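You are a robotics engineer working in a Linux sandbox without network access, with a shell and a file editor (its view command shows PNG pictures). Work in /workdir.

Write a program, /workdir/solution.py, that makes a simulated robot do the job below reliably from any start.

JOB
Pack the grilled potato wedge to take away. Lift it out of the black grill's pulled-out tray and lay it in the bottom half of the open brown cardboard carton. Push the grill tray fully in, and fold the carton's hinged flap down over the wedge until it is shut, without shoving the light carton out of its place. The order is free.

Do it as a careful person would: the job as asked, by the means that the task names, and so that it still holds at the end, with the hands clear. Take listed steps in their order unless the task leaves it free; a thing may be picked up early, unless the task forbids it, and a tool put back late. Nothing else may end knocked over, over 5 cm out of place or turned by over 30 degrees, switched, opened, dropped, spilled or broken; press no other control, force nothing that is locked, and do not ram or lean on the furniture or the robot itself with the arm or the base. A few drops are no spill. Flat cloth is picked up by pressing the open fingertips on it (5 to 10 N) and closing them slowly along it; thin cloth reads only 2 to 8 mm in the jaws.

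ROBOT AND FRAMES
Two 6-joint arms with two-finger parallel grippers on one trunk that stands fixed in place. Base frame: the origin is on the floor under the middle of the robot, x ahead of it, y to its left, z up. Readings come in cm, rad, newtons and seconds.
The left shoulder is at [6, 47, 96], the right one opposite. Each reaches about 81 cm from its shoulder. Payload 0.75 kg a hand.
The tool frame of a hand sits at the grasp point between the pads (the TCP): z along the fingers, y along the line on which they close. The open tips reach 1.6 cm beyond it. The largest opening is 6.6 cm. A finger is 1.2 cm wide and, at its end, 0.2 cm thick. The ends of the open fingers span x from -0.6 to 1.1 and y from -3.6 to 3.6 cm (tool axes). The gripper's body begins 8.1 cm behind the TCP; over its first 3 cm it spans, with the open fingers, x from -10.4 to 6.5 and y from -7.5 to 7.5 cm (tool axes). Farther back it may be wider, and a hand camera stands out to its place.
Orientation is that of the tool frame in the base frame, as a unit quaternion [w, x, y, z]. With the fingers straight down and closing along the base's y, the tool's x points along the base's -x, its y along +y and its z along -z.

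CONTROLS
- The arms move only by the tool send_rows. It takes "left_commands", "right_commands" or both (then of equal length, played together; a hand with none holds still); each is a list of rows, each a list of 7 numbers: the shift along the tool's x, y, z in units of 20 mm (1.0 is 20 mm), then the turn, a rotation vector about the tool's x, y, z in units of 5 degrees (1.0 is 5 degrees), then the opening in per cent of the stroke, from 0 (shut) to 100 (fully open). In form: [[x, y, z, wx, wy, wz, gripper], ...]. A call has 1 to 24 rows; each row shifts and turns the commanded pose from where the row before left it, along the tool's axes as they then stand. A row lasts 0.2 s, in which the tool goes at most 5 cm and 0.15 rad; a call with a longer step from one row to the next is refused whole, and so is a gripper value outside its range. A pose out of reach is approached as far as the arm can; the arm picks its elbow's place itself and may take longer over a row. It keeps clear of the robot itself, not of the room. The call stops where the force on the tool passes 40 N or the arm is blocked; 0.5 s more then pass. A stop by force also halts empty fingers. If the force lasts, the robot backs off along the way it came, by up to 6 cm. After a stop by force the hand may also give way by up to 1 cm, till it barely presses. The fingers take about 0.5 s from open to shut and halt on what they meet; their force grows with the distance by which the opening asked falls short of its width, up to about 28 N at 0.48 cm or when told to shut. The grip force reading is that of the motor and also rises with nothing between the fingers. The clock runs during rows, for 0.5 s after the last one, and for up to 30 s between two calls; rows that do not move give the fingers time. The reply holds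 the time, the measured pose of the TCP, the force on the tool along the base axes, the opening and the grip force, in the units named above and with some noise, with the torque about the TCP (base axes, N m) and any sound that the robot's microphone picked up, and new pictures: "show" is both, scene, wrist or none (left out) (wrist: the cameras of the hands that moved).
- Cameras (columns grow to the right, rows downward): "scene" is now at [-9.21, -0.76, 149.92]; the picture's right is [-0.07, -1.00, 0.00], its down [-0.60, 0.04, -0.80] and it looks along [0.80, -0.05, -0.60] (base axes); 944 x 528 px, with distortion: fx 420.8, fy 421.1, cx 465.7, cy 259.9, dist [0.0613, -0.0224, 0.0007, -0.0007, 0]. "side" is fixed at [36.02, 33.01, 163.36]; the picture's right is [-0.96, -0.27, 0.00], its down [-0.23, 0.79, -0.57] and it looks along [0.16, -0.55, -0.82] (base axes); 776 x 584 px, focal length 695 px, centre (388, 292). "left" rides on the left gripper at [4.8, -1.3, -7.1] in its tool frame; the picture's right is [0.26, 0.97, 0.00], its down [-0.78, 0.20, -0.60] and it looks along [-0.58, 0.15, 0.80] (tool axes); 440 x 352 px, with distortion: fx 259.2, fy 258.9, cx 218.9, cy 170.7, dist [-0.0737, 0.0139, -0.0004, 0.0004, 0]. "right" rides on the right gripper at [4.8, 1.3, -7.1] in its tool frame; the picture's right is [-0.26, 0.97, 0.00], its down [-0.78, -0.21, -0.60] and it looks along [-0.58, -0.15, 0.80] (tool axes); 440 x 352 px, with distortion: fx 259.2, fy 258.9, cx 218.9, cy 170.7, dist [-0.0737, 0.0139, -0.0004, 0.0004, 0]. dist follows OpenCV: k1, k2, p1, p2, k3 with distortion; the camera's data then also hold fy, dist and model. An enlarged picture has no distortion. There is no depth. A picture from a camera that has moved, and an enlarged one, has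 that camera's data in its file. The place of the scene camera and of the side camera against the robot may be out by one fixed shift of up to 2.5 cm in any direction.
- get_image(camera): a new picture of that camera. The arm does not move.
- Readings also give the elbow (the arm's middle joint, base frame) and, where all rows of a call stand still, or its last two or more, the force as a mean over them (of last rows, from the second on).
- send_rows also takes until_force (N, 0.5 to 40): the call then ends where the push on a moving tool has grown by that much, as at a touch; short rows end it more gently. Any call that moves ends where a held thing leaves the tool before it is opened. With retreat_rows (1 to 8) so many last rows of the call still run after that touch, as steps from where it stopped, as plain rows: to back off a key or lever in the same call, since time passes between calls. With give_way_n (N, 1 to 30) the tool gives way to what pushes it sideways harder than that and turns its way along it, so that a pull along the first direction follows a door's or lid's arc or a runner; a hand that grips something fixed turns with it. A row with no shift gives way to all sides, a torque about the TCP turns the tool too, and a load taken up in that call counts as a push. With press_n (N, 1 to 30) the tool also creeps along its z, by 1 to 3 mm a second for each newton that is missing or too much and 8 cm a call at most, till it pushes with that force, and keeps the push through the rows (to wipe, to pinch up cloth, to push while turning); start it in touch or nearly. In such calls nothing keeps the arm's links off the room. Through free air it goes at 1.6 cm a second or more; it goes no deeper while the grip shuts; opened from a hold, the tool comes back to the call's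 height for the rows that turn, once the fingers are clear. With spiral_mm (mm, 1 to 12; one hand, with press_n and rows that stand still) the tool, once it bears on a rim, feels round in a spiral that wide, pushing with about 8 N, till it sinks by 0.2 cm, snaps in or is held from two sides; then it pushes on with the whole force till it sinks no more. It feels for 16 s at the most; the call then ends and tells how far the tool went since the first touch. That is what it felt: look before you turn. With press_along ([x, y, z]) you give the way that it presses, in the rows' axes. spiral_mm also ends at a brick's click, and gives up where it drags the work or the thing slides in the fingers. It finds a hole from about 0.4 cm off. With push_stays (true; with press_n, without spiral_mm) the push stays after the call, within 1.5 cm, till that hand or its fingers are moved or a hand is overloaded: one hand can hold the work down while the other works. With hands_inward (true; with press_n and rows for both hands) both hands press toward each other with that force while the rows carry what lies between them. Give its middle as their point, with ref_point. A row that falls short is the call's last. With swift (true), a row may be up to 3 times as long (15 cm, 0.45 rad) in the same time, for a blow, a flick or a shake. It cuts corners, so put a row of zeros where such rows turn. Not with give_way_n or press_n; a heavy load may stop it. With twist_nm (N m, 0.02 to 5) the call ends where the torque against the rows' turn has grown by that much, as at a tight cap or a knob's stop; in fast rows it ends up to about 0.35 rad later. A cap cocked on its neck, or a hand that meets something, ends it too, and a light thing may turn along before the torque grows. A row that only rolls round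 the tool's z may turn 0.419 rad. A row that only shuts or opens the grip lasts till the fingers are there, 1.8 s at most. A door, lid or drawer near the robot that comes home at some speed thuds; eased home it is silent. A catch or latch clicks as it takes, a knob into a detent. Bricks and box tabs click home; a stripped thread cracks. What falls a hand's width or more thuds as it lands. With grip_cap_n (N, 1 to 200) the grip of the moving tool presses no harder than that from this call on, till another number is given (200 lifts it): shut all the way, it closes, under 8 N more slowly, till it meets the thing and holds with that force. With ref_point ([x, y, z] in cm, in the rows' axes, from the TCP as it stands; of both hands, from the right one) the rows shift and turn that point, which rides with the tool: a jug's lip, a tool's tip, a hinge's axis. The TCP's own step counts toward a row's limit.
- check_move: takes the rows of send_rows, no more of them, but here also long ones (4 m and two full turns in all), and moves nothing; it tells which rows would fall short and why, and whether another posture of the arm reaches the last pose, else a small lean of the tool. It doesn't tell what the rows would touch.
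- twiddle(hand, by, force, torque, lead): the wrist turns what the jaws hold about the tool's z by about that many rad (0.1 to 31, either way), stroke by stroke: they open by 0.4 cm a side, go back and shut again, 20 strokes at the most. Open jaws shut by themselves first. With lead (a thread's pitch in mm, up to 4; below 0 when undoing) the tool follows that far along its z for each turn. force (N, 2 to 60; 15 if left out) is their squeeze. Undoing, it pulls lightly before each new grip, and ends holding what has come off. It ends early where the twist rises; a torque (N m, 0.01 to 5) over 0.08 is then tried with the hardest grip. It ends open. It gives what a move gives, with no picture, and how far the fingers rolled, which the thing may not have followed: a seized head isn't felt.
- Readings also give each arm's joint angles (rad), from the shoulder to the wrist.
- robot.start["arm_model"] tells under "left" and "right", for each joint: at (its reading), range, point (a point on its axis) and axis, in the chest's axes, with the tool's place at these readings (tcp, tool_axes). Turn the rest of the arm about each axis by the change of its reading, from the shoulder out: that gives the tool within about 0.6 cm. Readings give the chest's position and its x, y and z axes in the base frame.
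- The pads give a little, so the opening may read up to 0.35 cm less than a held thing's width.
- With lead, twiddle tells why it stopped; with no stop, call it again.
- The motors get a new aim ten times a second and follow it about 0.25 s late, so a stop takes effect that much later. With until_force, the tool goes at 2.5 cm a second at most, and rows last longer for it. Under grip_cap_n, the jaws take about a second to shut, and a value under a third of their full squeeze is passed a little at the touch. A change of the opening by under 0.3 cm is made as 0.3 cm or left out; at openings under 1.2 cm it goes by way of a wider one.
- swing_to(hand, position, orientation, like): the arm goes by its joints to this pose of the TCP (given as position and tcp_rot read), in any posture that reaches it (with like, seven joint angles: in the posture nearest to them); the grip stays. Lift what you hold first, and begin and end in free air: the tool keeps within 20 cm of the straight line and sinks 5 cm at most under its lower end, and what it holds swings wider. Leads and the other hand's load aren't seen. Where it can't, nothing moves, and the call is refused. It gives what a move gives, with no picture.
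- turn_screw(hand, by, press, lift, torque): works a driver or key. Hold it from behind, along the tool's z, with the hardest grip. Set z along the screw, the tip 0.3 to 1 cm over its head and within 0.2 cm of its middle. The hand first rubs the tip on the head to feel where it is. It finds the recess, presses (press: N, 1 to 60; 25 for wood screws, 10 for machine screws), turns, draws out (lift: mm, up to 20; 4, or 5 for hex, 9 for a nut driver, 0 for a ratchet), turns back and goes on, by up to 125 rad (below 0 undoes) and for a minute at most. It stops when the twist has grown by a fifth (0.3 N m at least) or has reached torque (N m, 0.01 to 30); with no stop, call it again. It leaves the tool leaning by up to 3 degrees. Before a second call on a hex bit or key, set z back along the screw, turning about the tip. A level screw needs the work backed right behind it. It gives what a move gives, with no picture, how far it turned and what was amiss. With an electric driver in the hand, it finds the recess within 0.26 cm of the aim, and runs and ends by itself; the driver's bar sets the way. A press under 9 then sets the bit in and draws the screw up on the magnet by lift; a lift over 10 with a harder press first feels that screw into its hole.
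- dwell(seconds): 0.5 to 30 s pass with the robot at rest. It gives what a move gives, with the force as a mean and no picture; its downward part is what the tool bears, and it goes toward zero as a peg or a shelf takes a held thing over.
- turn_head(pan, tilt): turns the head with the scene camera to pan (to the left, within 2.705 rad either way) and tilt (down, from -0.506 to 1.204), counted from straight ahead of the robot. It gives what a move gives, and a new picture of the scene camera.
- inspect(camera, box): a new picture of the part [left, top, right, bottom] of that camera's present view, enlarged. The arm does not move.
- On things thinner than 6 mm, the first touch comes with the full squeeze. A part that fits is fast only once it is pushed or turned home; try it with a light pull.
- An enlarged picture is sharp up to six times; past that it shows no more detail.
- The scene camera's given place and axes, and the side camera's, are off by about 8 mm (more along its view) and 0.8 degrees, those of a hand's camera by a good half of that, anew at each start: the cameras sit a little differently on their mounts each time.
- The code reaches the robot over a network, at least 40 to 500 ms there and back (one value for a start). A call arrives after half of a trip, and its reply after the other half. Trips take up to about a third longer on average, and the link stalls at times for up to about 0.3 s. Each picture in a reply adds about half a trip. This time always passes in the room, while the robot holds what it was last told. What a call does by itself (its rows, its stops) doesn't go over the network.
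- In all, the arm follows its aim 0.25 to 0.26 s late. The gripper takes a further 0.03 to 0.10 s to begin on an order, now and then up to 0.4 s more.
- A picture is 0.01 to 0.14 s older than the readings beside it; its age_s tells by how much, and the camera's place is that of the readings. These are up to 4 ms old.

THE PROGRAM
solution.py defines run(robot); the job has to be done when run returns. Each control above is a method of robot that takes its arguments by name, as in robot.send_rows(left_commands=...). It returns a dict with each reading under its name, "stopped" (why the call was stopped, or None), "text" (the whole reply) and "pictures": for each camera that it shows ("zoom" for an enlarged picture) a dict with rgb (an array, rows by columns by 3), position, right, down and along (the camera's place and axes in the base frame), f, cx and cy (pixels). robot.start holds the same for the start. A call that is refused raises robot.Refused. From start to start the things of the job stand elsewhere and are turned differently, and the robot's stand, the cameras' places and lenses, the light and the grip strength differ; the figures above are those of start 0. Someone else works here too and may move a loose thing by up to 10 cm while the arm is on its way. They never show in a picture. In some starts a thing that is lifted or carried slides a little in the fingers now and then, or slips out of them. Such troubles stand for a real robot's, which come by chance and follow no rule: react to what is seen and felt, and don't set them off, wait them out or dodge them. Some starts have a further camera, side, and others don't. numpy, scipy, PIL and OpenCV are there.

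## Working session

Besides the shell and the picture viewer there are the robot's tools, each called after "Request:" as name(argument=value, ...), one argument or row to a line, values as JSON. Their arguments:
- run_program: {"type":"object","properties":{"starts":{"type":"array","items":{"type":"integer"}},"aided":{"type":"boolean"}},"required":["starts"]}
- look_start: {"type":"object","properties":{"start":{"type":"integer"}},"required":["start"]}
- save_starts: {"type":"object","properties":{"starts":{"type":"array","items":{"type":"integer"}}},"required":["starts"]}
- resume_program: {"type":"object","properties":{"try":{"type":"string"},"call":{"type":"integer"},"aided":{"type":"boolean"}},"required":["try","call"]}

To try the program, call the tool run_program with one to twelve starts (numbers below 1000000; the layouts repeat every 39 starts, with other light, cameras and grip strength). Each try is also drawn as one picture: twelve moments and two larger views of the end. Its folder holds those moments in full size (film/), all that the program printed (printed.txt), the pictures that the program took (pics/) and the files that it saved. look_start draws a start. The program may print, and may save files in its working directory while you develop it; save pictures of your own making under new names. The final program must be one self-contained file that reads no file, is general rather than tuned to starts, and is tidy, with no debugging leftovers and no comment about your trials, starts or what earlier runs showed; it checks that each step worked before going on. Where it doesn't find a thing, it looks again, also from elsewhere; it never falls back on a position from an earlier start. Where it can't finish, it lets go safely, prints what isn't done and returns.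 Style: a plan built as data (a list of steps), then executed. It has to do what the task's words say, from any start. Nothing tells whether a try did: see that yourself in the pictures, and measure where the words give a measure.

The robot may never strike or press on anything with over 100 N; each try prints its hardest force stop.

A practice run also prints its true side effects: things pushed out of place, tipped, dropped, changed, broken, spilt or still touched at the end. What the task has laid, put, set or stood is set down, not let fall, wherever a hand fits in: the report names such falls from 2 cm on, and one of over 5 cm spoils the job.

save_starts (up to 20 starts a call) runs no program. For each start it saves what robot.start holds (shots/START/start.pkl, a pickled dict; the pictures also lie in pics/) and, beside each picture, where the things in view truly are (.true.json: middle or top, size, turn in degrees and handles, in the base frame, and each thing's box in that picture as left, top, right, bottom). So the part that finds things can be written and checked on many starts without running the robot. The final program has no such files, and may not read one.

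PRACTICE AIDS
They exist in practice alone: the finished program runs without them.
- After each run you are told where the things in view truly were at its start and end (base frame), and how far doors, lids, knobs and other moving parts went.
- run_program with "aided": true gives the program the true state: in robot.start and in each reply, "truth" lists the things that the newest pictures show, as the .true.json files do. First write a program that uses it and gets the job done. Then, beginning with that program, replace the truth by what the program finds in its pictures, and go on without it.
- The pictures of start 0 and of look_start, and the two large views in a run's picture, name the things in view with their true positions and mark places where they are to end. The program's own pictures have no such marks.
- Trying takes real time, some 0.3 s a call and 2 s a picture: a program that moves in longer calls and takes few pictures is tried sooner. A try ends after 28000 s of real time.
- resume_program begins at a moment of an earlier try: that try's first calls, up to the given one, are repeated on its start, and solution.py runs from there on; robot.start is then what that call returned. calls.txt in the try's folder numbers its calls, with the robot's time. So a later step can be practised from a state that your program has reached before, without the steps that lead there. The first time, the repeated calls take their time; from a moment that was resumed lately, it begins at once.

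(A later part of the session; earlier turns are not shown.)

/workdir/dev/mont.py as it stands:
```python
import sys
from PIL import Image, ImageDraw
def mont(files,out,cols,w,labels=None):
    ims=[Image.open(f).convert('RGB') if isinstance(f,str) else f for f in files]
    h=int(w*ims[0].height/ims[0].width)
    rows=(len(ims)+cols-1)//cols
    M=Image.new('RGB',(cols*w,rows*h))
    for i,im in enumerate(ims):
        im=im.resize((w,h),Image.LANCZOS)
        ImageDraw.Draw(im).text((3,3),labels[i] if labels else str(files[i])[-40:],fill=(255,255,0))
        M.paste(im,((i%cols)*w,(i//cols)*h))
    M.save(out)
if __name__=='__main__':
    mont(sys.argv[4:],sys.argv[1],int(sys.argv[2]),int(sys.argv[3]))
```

```bash
cd /workdir && awk '/INJECT/{f=1} f' runs/026_start6/log.txt | grep -v "^  #.*w [0-9.]* [0-9.]* *$" | grep -v "inspect$" | cut -c1-200 | head -40; grep -n "left the tool" runs/026_start3/log.txt | cut -c1-120;  grep -n "left the tool" -A0 runs/026_start3/log.txt | grep -o "wedge.centre=.*"; ls runs/026_start6/pics/*.png | xargs -n1 basename | sed -n 20,52p | tr '\n' ' '
```

```text
INJECT drop2
> plan_carry 20 [ 40.1  -38.55  90.98  -1.05  -0.18  -0.11] [ 47.96 -16.39  90.98  -0.96  -0.17  -0.12] [35.54 -4.91 90.97 -0.52 -0.11 -0.18] end [35.73 -4.63 80.22 -0.52 -0.11 -0.18] offset [ 1.54 -0
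  #50 68.5 r n6 [ 38.58 -37.42  92.71] F [  1.   1. -10.] w 1.33 4.1   wedge.centre=[38.4, -38.0, 91.6]
  #51 72.0 r n13 [ 43.18 -11.04  92.83] F [-12. -11.  -3.] w 1.33 3.8   wedge.centre=[43.1, -11.5, 91.5]
  #52 73.2 r n2 [ 43.19 -11.11  92.89] F [-12.  -9.  -2.] w 4.04 0.0   wedge.centre=[42.1, -10.3, 80.6]
  #53 77.2 r n6 [ 43.2  -11.05  92.83] F [-5. -5.  0.] w 0.0 26.0   wedge.centre=[42.1, -10.4, 80.6]
PRINT lay the wedge in the carton: injected drop
== make_room
> carton_stays True [0.2s]
> wedge_in Wedge([ 43.26 -11.95  78.16], -1.55, 6.03) [0.0s]
> wedge_in None [0.0s]
> wedge_in None [0.1s]
> carton_stays True [0.2s]
> plan_view [33.21 -5.07 93.69  1.   -0.08 -0.13] [0.0s]
> floor_mark 0.005 [0.1s]
> plan_view [30.48 -8.19 97.91  1.    0.    0.  ] [0.0s]
> floor_mark 0.005 [0.1s]
> plan_grasp (Move([ 43.43 -11.78  80.2    1.2    0.08   0.77], [-0.25 -0.63  0.73], 2.02, 53.88), Hold(0.75, 0.21, 0.70)) [0.1s]
> plan_grasp (Move([ 43.44 -12.11  80.2   -1.15   0.12  -0.77], [-0.28  0.62  0.73], 1.93, 49.37), Hold(0.75, -0.21, 0.70)) [0.0s]
> plan_push ([ 26.79 -37.3   81.09   0.07   0.15   0.01], [ 44.11 -36.15  81.08   0.07   0.3    0.02]) [0.1s]
  #77 113.5 r n22 [ 42.62 -35.59  82.92] F [-14.  -4.   1.] w 0.0 0.0    tray.now=2.98
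  #78 114.4 r n1 [ 42.7  -35.6   82.95] F [-12.  -3.   3.] w 0.0 0.0    tray.now=2.9
  #79 115.2 r n1 [ 42.97 -35.54  82.95] F [-15.  -3.   2.] w 0.0 0.1    tray.now=2.65
  #80 116.0 r n1 [ 43.17 -35.55  82.94] F [-14.  -4.   3.] w 0.0 0.1    tray.now=2.42
  #81 116.8 r n1 [ 43.43 -35.52  82.94] F [-15.  -3.   2.] w 0.0 0.0    tray.now=2.17
  #82 117.6 r n1 [ 43.55 -35.51  82.91] F [-15.  -4.   3.] w 0.0 0.1    tray.now=2.03
  #83 118.5 r n1 [ 43.81 -35.52  82.87] F [-14.  -4.   2.] w 0.0 0.0    tray.now=1.81
  #84 119.3 r n1 [ 44.04 -35.47  82.91] F [-15.  -4.   2.] w 0.0 0.0    tray.now=1.57
  #85 120.1 r n1 [ 44.2  -35.43  82.92] F [-14.  -3.   3.] w 0.0 0.0    tray.now=1.43
  #86 120.9 r n1 [ 44.34 -35.46  82.92] F [-15.  -4.   2.] w 0.0 0.1    tray.now=1.27
  #87 121.7 r n1 [ 44.54 -35.43  82.88] F [-13.  -3.   3.] w 0.0 0.0    tray.now=1.07
  #88 122.5 r n1 [ 44.65 -35.43  82.89] F [-15.  -2.   2.] w 0.0 0.1    tray.now=0.97
  #89 123.4 r n1 [ 44.83 -35.46  82.91] F [-14.  -4.   2.] w 0.0 0.0    tray.now=0.75
  #90 124.2 r n1 [ 45.16 -35.47  82.88] F [-15.  -2.   3.] w 0.0 0.1    tray.now=0.46
  #91 125.0 r n1 [ 45.34 -35.45  82.89] F [-14.  -2.   2.] w 0.0 0.0    tray.now=0.28
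  #92 125.8 r n1 [ 45.52 -35.45  82.88] F [-14.  -3.   1.] w 0.0 0.1    tray.now=0.09
  #93 126.7 r n1 [ 45.63 -35.44  82.89] F [-16.  -3.   3.] w 0.0 0.0    tray.now=-0.0
> feel 2.84 [0.1s]
> wedge_in None [0.0s]
> wedge_in None [0.0s]
92:  #47 72.4 r n17 [ 35.45 -25.28  87.04] F [1. 3. 1.] w 0.0 0.1 stopped in row 5 (right hand): the held thing left the
93:PRINT lay the wedge in the carton: the right arm was stopped: stopped in row 5 (right hand): the held thing left the 
148:  #79 116.9 r n18 [ 33.87 -14.59  86.97] F [-1. -1. -1.] w 0.0 8.4 stopped in row 8 (right hand): the held thing lef
149:PRINT lay the wedge in the carton: the right arm was stopped: stopped in row 8 (right hand): the held thing left the
wedge.centre=[35.9, -31.1, 82.7]
wedge.centre=[34.8, -20.4, 82.7]
057_zoom.png 064_zoom.png 065_right.png 066_zoom.png 067_zoom.png 068_zoom.png 077_right.png 079_right.png 119_right.png 120_zoom.png 121_zoom.png 122_zoom.png 130_right.png 132_right.png 137_right.png 138_zoom.png 142_right.png 143_zoom.png 146_right.png 147_zoom.png 153_left.png 154_zoom.png 156_left.png 157_zoom.png 165_right.png 166_zoom.png 171_right.png 172_zoom.png 175_right.png 176_zoom.png 177_zoom.png 178_right.png 179_zoom.png 
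```

```bash
cd /workdir && cat > solution.py <<'EOF'
def run(robot):
    print([ (t['name'],t.get('centre',t.get('top')),t.get('yaw')) for t in robot.start.get('truth',[]) if t['name'][:3] in('pot','bur')])
    robot.get_image(camera='right');robot.get_image(camera='scene')
    robot.inspect(camera='scene',box=[400,150,700,330])
    try:robot.get_image(camera='side')
    except Exception as e:print(e)
EOF
```

```text
(no output)
```

Request:
resume_program(
  try="026_start18",
  call=139,
  aided=true,
)

```text
start 18: the program ran to its end; ended at 208 s after 4 calls; force stops 0; side effects: burger box was pushed out of place; potato wedge is still touched; picture: runs/027_start18/film.png
truly, at the start (base frame, cm): potato wedge middle [43.0, -30.3, 82.7], turned -81.0 degrees; burger box top [43.1, -4.2, 80.2], turned 75.0 degrees; grill tray middle [50.2, -35.2, 82.2], slid to 17.0 (shut 0.0, open 19.0); burger box lid middle [32.2, -1.4, 89.0], turned to 110.2 degrees (shut 0.0, open 165.0); burger box middle [43.1, -4.2, 81.8], turned 75.0 degrees; white cheese piece middle [48.0, 20.0, 81.5], turned -90.0 degrees; party grill middle [71.5, -34.0, 84.6], turned -86.0 degrees
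truly, at the end (base frame, cm): potato wedge middle [45.2, -13.0, 80.8], turned -149.0 degrees; burger box top [36.1, 5.8, 0.2], turned 131.0 degrees; grill tray middle [67.2, -34.0, 82.2], slid to 0.0 (shut 0.0, open 19.0); burger box lid middle [29.3, 0.0, 10.4], turned to 88.6 degrees (shut 0.0, open 165.0); grill plug middle [41.6, -15.5, 59.3], turned -134.0 degrees; waffle iron plug middle [43.8, -1.5, 55.1], turned 115.0 degrees; waffle iron lid middle [73.2, -3.5, 86.5], turned to -0.0 degrees (shut 0.0, open 84.0); waffle iron middle [72.8, -3.5, 83.0], turned -90.0 degrees; white cheese piece middle [48.0, 20.0, 81.5], turned -90.0 degrees; party grill middle [71.5, -34.0, 84.6], turned -86.0 degrees; waffle iron cord middle [71.3, -5.5, 56.5]; grill cord middle [65.2, -38.6, 58.5]; mince toast middle [53.0, 77.0, 97.8], turned -20.0 degrees; glass plate middle [53.0, 77.0, 96.7], turned -90.0 degrees; pail lid middle [75.8, 13.4, 95.9], turned -90.0 degrees; olives pail middle [76.0, 16.8, 87.5], turned -28.0 degrees
truly, parts that move: grill tray slides from 0 (shut) to 190 (open) mm: 170 at the start, -0 to 170 on the way, 0 at the end; burger box lid turns from 0 (shut) to 165 (open) degrees: 110.2 at the start, 88.1 to 110.6 on the way, 88.6 at the end; waffle iron lid turns from 0 (shut) to 84 (open) degrees: -0 at the start, -0 to -0 on the way, -0 at the end; olive tongs arm turns from 0 (shut) to 7 (open) degrees: -0 at the start, -0 to -0 on the way, -0 at the end
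[('potato wedge', [45.2, -13.0, 80.8], -149.0), ('burger box', [43.1, -4.0, 80.9], 77.0), ('burger box lid', [31.2, -1.2, 88.3], None), ('burger box', [42.9, -3.9, 82.5], 77.0)]
```

```bash
cd /workdir/runs/027_start18/pics; ls *.png | tail -8; python3 /workdir/dev/mont.py /workdir/dev/m1.png 3 560 $(ls *.png | tail -6)
```

```text
168_right.png
169_scene.png
170_zoom.png
171_side.png
```

View /workdir/dev/m1.png

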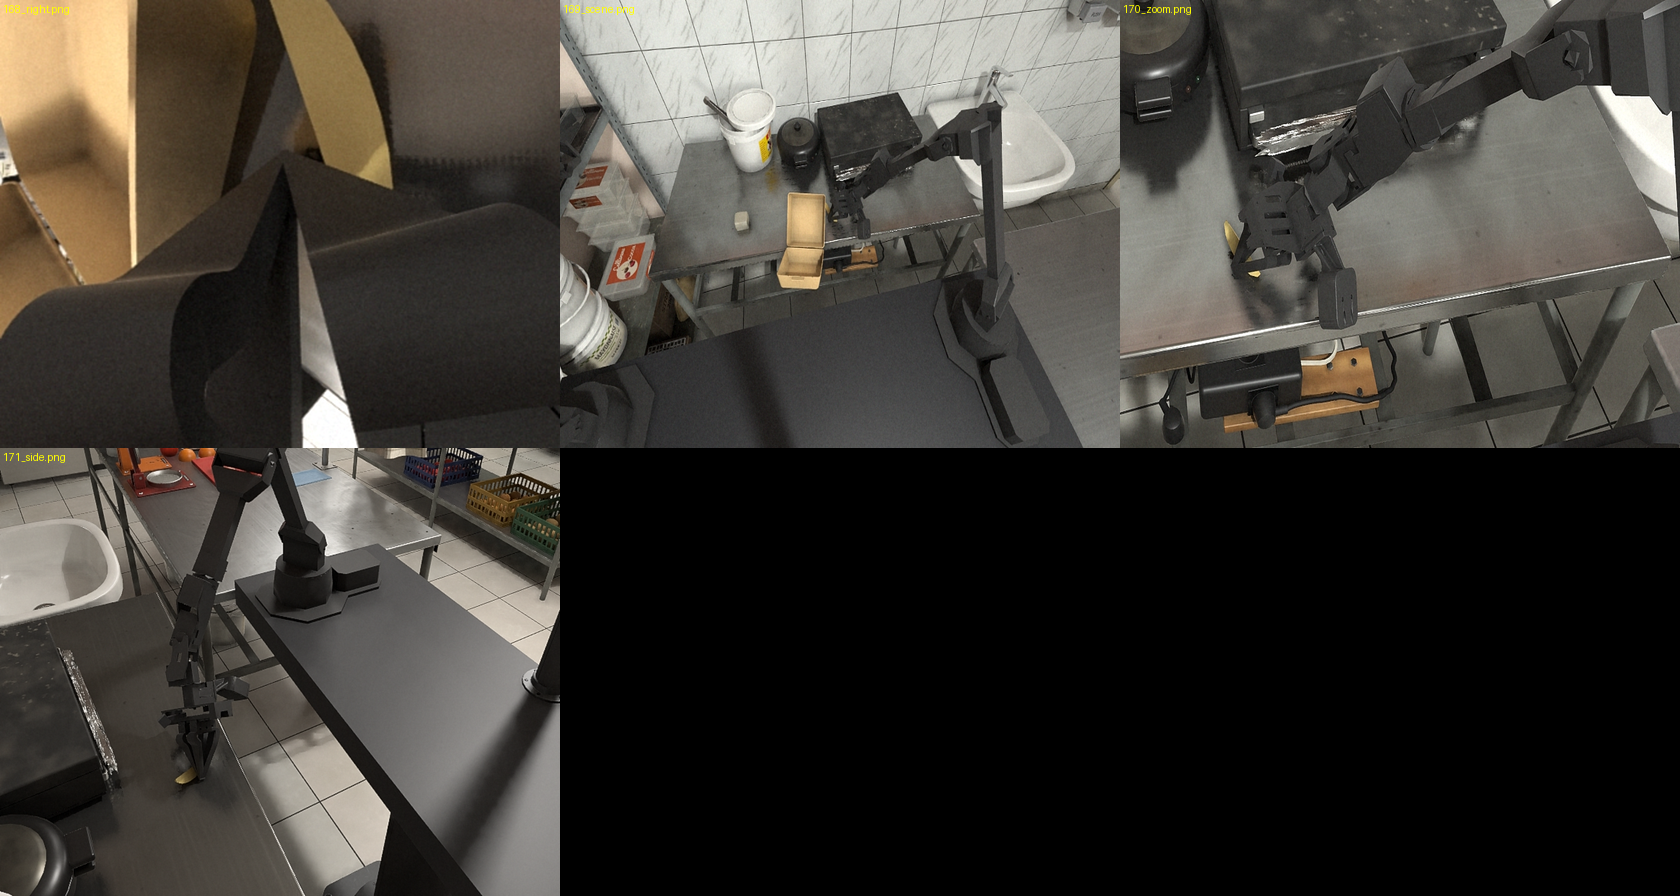

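```bash
cd /workdir/runs/026_start6/pics; python3 /workdir/dev/mont.py /workdir/dev/m1.png 5 360 065_right.png 077_right.png 121_zoom.png 130_right.png 132_right.png 142_right.png 156_left.png 165_right.png 171_right.png 175_right.png
```

```text
(no output)
```

View /workdir/dev/m1.png

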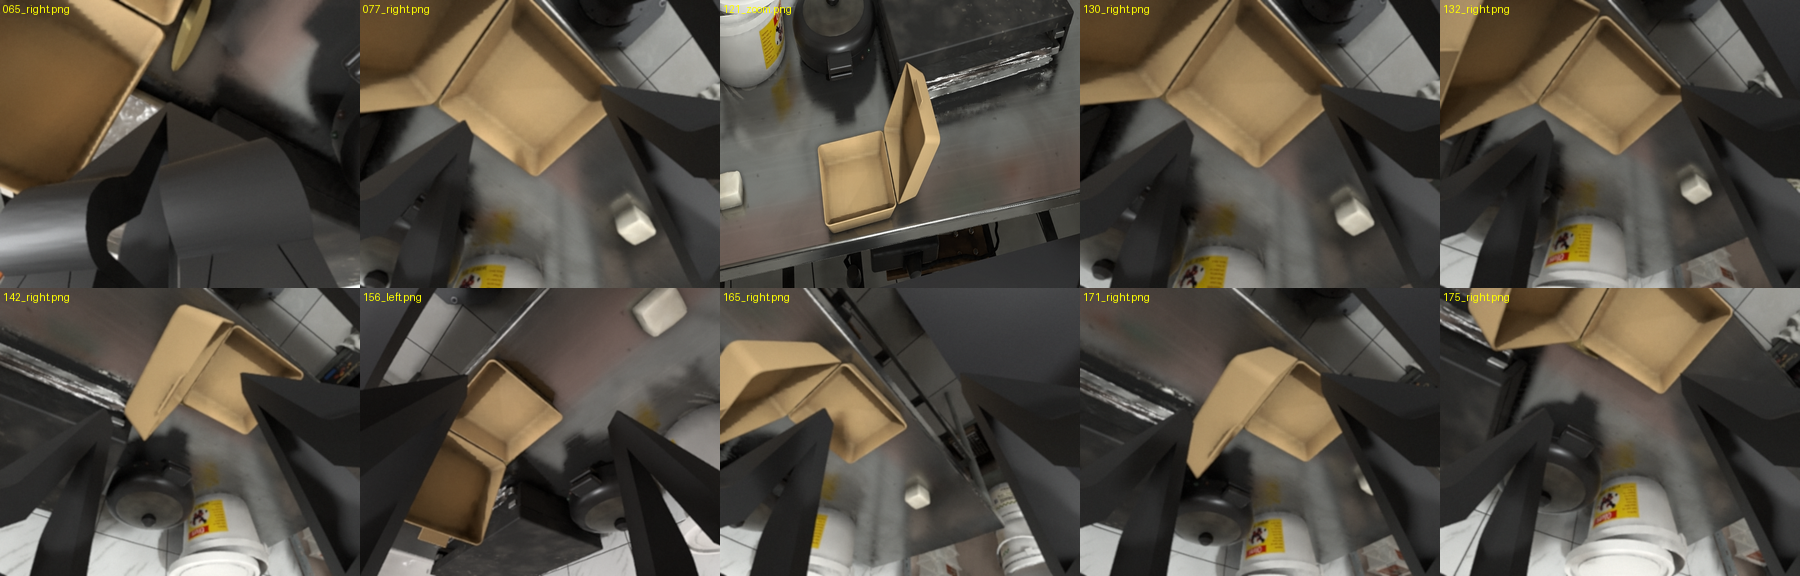

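```bash
cd /workdir && cat dev/loss.py | head -30; cat dev/t_shape.py | head -20; cat > dev/loss2.py <<'EOF'
import sys,re,glob
import numpy as np
np.set_printoptions(precision=2,suppress=True)
for run in sys.argv[1:]:
    L=open(run+'/log.txt').read().split('\n')
    idx=[i for i,l in enumerate(L) if l.startswith('== pick_up_wedge')]
    for i in idx:
        j=i+1
        while j<len(L) and not L[j].startswith(('PRINT','== wedge_in_carton','INJECT_')):j+=1
        seg=L[i:j+1]
        f=[k for k,l in enumerate(seg) if l.startswith('> feel')]
        if not f:continue
        g=[l for l in seg if l.startswith('> plan_grasp')][0]
        hold=re.search(r'Hold\((.*?)\)',g)[1]
        rows=[l for l in seg[f[0]+1:] if l.startswith('  #') and ' w ' in l]
        ws=[re.search(r' w (\S+) (\S+)',l).groups() for l in rows[:7]]
        end=seg[-1] if seg[-1].startswith('PRINT') else 'ok'
        m=re.search(r'row (\d+)',end)
        print(run[5:].ljust(12),hold.ljust(20),seg[f[0]][7:13],' '.join(f'{a}/{b}' for a,b in ws),'|',end[6:14] if end!='ok' else 'ok',m and m[1] or '', 'inj' if 'injected' in end else '')
EOF
python3 dev/loss2.py runs/020_* runs/021_* runs/022_* runs/023_* runs/024_* runs/025_* runs/026_*
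```

```text
import re,sys,glob
for f in sorted(glob.glob('runs/01[2-9]_*/log.txt')+glob.glob('runs/0[2-9]*/log.txt')):
    if len(sys.argv)>1 and not any(a in f for a in sys.argv[1:]):continue
    out=[];held=None;z0=None;wz=None;prev=None
    for l in open(f):
        m=re.match(r'\s+#(\d+) ([\d.]+) (\w) n(\d+) \[(.*?)\] F \[.*?\] w ([\d.]+) ([\d.-]+)',l)
        if not m:continue
        c=re.search(r'wedge.centre=\[(.*?)\]',l)
        if c:wz=float(c.group(1).split(',')[2])
        t=float(m.group(2));w=float(m.group(6));g=float(m.group(7));p=[float(x) for x in m.group(5).split()]
        if held is None:
            if 1.0<w<1.9 and g>0.8:held=dict(t=t,z=p[2],lift=None,d=0,p=p,n=0,w=w)
        else:
            if held['lift'] is None and p[2]>held['z']+0.8:held['lift']=t
            if held['lift'] is not None:held['d']+=sum((a-b)**2 for a,b in zip(p,held['p']))**.5;held['n']+=1
            held['p']=p
            if w<0.8 or w>2.0 or g<0.4:
                kind='LOST' if w<0.8 else 'open' if w>2 else f'ZERO(w{w-held["w"]:+.2f})'
                if held['lift'] is not None:out.append(f"{kind}@{t-held['lift']:.0f}s/{held['d']:.0f}cm/{held['n']}c")
                else:out.append('-')
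                held=None
            else:held['w']=w
    print(f[5:-8],' '.join(out))
from fit0 import *
from mont import mont
np.set_printoptions(precision=2,suppress=True,linewidth=170)
pics=[]
for s in (5,12,13):
    L=pickle.load(open(f'/workdir/runs/004_start{s}/log.pkl','rb'))
    pics+= [(r['pictures']['zoom'],truev(L[0][1]['truth'])) for t,r in L if t=='carton']
for s in (0,1,3,4,7,8,10,11,14,15,16,17,18,19):
    pics.append((load(s)['pictures']['side'],truev(truth(s))))
sig=np.array([3,3,2,.03,.002,.015,.015,.015])
S=dict(SH);vs=[]
for p,v0 in pics:
    F=feats(p['rgb']);m=(F[0]>0.26).astype(np.float32)
    R=np.zeros(m.shape,np.uint8)
    for P in carton(v0): cv2.fillConvexPoly(R,cv2.convexHull(proj(p,P).astype(np.int32)),1)
    c=cv2.matchTemplate(np.pad(m*2-1,100),R.astype(np.float32),cv2.TM_CCORR);dy,dx=np.array(np.unravel_index(c.argmax(),c.shape))-100
    d=np.linalg.norm(v0[:3]-p['position'])/p['f'];v=v0.copy();v[:3]+=d*(dx*p['right']+dy*p['down']);vs.append(v)
keys=['base','r','lrim','ltop','ld','lc','tabw','tabl','hinge']
for it in range(4):
    out=[fit(p,v,sig,p['position'],S,reaches=(10,5,3,2) if it==0 else (3,2)) for (p,_),v in zip(pics,vs)]
020_start0   -0.60, -0.21, 0.70   0.94 [ 1.41/5.6 1.41/4.9 1.41/4.9 1.37/4.7 1.37/4.0 1.37/4.1 1.33/3.4 | ok  
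020_start1   0.15, 0.21, 0.00     1.00 [ 1.38/5.0 1.38/5.0 1.38/5.2 1.38/5.2 1.38/5.4 1.38/4.9 1.38/4.7 | ok  
020_start12  0.30, -0.21, -0.70   0.76 [ 1.32/3.4 0.0/19.4 | lift the 8 
020_start12  0.30, -0.26, -0.70   0.80 [ 1.28/4.0 0.0/19.2 | lift the 10 
020_start12  0.15, -0.18, 0.00    0.87 [ 1.42/4.7 1.42/5.1 1.42/5.6 1.42/4.9 1.42/5.3 1.42/4.6 1.42/5.2 | ok  
020_start6   0.00, -0.21, 0.00    0.99 [ 1.36/2.8 1.33/2.3 1.33/2.6 1.33/2.6 1.33/2.5 1.33/2.1 1.33/2.2 | ok  
020_start9   0.30, 0.21, 0.00     0.72 [ 1.36/6.4 1.36/5.5 1.36/5.3 1.36/5.6 1.34/5.5 1.34/5.2 1.34/5.3 | ok  
021_start2   0.15, 0.21, 0.00     1.25 [ 1.38/3.9 1.38/4.6 1.38/4.4 1.38/4.2 1.35/3.9 1.35/4.4 1.35/4.4 | ok  
021_start3   0.00, -0.21, 0.00    0.34 [ 1.34/4.0 1.32/4.3 1.32/3.7 1.32/3.7 1.32/3.1 1.32/3.6 1.32/3.6 | ok  
021_start4   0.45, -0.21, 0.00    0.86 [ 1.4/5.3 1.4/5.3 1.4/4.9 1.4/4.8 1.4/5.1 1.4/4.9 1.4/5.3 | ok  
021_start5   0.00, -0.21, 0.00    0.66 [ 1.36/5.7 1.36/6.2 1.36/5.3 1.36/5.7 1.3/3.8 1.3/3.4 1.3/3.8 | ok  
021_start7   0.30, 0.21, -0.70    -0.12   | lift the  
021_start7   0.30, 0.21, -0.70    -0.15   | lift the  
021_start7   0.30, 0.21, -0.70    -0.13   | lift the  
021_start7   0.45, 0.21, -0.70    0.02 [  | lift the  
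021_start7   0.45, 0.21, -0.70    0.02 [  | lift the  
021_start8   0.45, -0.21, -0.70   1.04 [ 1.15/4.0 1.15/4.1 1.15/4.2 1.15/3.9 1.15/3.7 1.15/3.6 1.15/4.4 | ok  Traceback (most recent call last):
  File "/workdir/dev/loss2.py", line 5, in <module>
    L=open(run+'/log.txt').read().split('\n')
      ~~~~^^^^^^^^^^^^^^^^
FileNotFoundError: [Errno 2] No such file or directory: 'runs/022_start7/log.txt'
```

```bash
cd /workdir && python3 dev/loss2.py runs/023_* runs/024_* runs/025_* runs/026_*
```

```text
023_start10  0.000, 0.21, 0.000   -0.30  1.36/3.4 1.36/3.3 1.36/3.1 1.36/3.2 1.36/3.6 1.36/3.7 1.36/3.6 | ok  
023_start11  0.30, 0.21, 0.000    -0.42  1.41/2.9 1.41/2.7 1.41/3.4 1.41/3.2 1.41/3.2 1.41/2.8 1.41/3.2 | ok  
023_start13  0.000, -0.21, 0.000  -0.49  1.36/4.6 0.0/2.2 | lift the 9 
023_start13  0.000, -0.26, 0.000  -0.52  1.3/3.9 1.26/2.6 1.26/2.5 1.26/2.9 0.0/0.1 | lay the  14 
023_start14  0.000, -0.21, 0.000  -0.23  1.37/3.8 1.37/4.1 1.37/4.0 1.37/3.6 1.37/3.8 1.37/3.9 1.37/3.8 | ok  
023_start15  0.30, 0.21, 0.000    -0.106 1.33/4.1 1.3/3.4 1.3/3.3 1.3/3.4 1.3/3.1 1.3/3.1 1.3/3.6 | ok  
023_start7   0.150, 0.21, 0.000   -0.56  1.38/6.1 1.38/5.8 1.38/6.3 1.38/5.6 1.38/5.7 1.38/5.8 1.38/5.7 | ok  
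024_start16  0.30, 0.21, 0.000    -0.62  1.33/2.4 0.0/19.1 | lift the 10 
024_start16  0.30, 0.26, 0.000    0.052  1.36/3.7 0.08/0.2 | lift the 10 
024_start16  0.30, 0.180, 0.000   -0.022 1.44/5.7 1.36/3.8 1.36/3.9 1.36/3.9 1.36/4.2 1.36/3.7 1.36/3.9 | ok  
024_start17  -0.30, -0.21, 0.000  -0.34  1.36/5.2 1.36/5.2 1.36/5.2 1.36/5.5 0.0/0.1 | lay the  5 
024_start17  -0.150, -0.26, 0.000 -0.058 1.3/4.1 1.3/4.7 1.3/4.4 1.3/3.9 1.3/3.5 1.27/3.4 1.27/3.1 | ok  
024_start19  0.000, 0.21, 0.000   -0.101 1.38/4.8 1.38/4.1 1.38/4.0 1.38/4.2 1.38/3.8 1.38/4.0 1.38/4.0 | ok  
024_start43  0.45, -0.21, 0.000   -0.23  1.34/6.4 1.34/5.6 1.34/6.1 1.34/5.9 1.34/5.7 1.34/6.0 1.34/5.3 | ok  
024_start48  0.30, 0.21, 0.000    -0.054 1.35/3.5 1.32/3.1 1.32/3.3 1.32/3.5 1.32/3.2 1.32/3.4 1.32/2.9 | ok  
025_start1   0.150, 0.21, 0.000   -0.037 1.32/3.8 1.32/4.0 1.32/3.5 1.32/3.6 1.32/3.8 | lay the   
025_start18  0.000, 0.21, 0.000   -0.26  1.36/5.5 1.36/5.4 1.36/5.2 1.36/5.3 1.36/4.8 3.96/0.0 0.0/0.1 | lay the   inj
025_start18  -0.45, 0.26, 1.30    0.051  1.43/3.7 1.43/3.6 1.43/4.2 1.43/3.9 1.43/3.1 1.43/3.8 1.43/4.3 | ok  
025_start3   0.000, -0.21, 0.000  -0.49  1.37/5.1 1.37/5.1 1.37/5.3 1.37/6.0 1.37/5.5 3.96/0.1 0.0/0.0 | lay the   inj
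025_start5   0.000, -0.21, 0.000  -0.28  1.41/4.1 1.41/4.1 1.41/4.1 1.41/4.1 0.0/22.3 | lay the  7 
025_start5   0.000, -0.26, 0.000  -0.068 1.34/5.3 1.34/5.2 1.34/5.9 1.34/5.5 1.34/5.5 1.34/5.7 1.34/5.8 | ok  
026_start18  0.000, 0.21, 0.000   -0.27  1.36/5.1 1.36/4.9 1.36/4.8 1.36/5.0 1.36/4.9 3.96/0.1 0.0/0.1 | lay the   inj
026_start3   0.000, -0.21, 0.000  -0.43  1.37/5.4 1.37/5.6 1.37/5.6 1.37/5.3 0.0/0.1 | lay the  5 
026_start3   0.150, -0.26, 0.000  0.017  1.32/3.8 1.32/4.1 1.32/4.4 1.32/4.2 0.0/8.4 | lay the  8 
026_start3   -0.150, -0.180, 0.000 -0.067 1.39/5.7 1.27/2.2 1.27/2.6 1.27/2.6 1.27/2.8 1.27/3.2 1.27/3.1 | ok  
026_start6   0.000, -0.21, 0.000  -0.057 1.33/3.3 1.33/4.4 1.33/3.6 1.33/4.1 1.33/3.8 4.04/0.0 0.0/26.0 | lay the   inj
```

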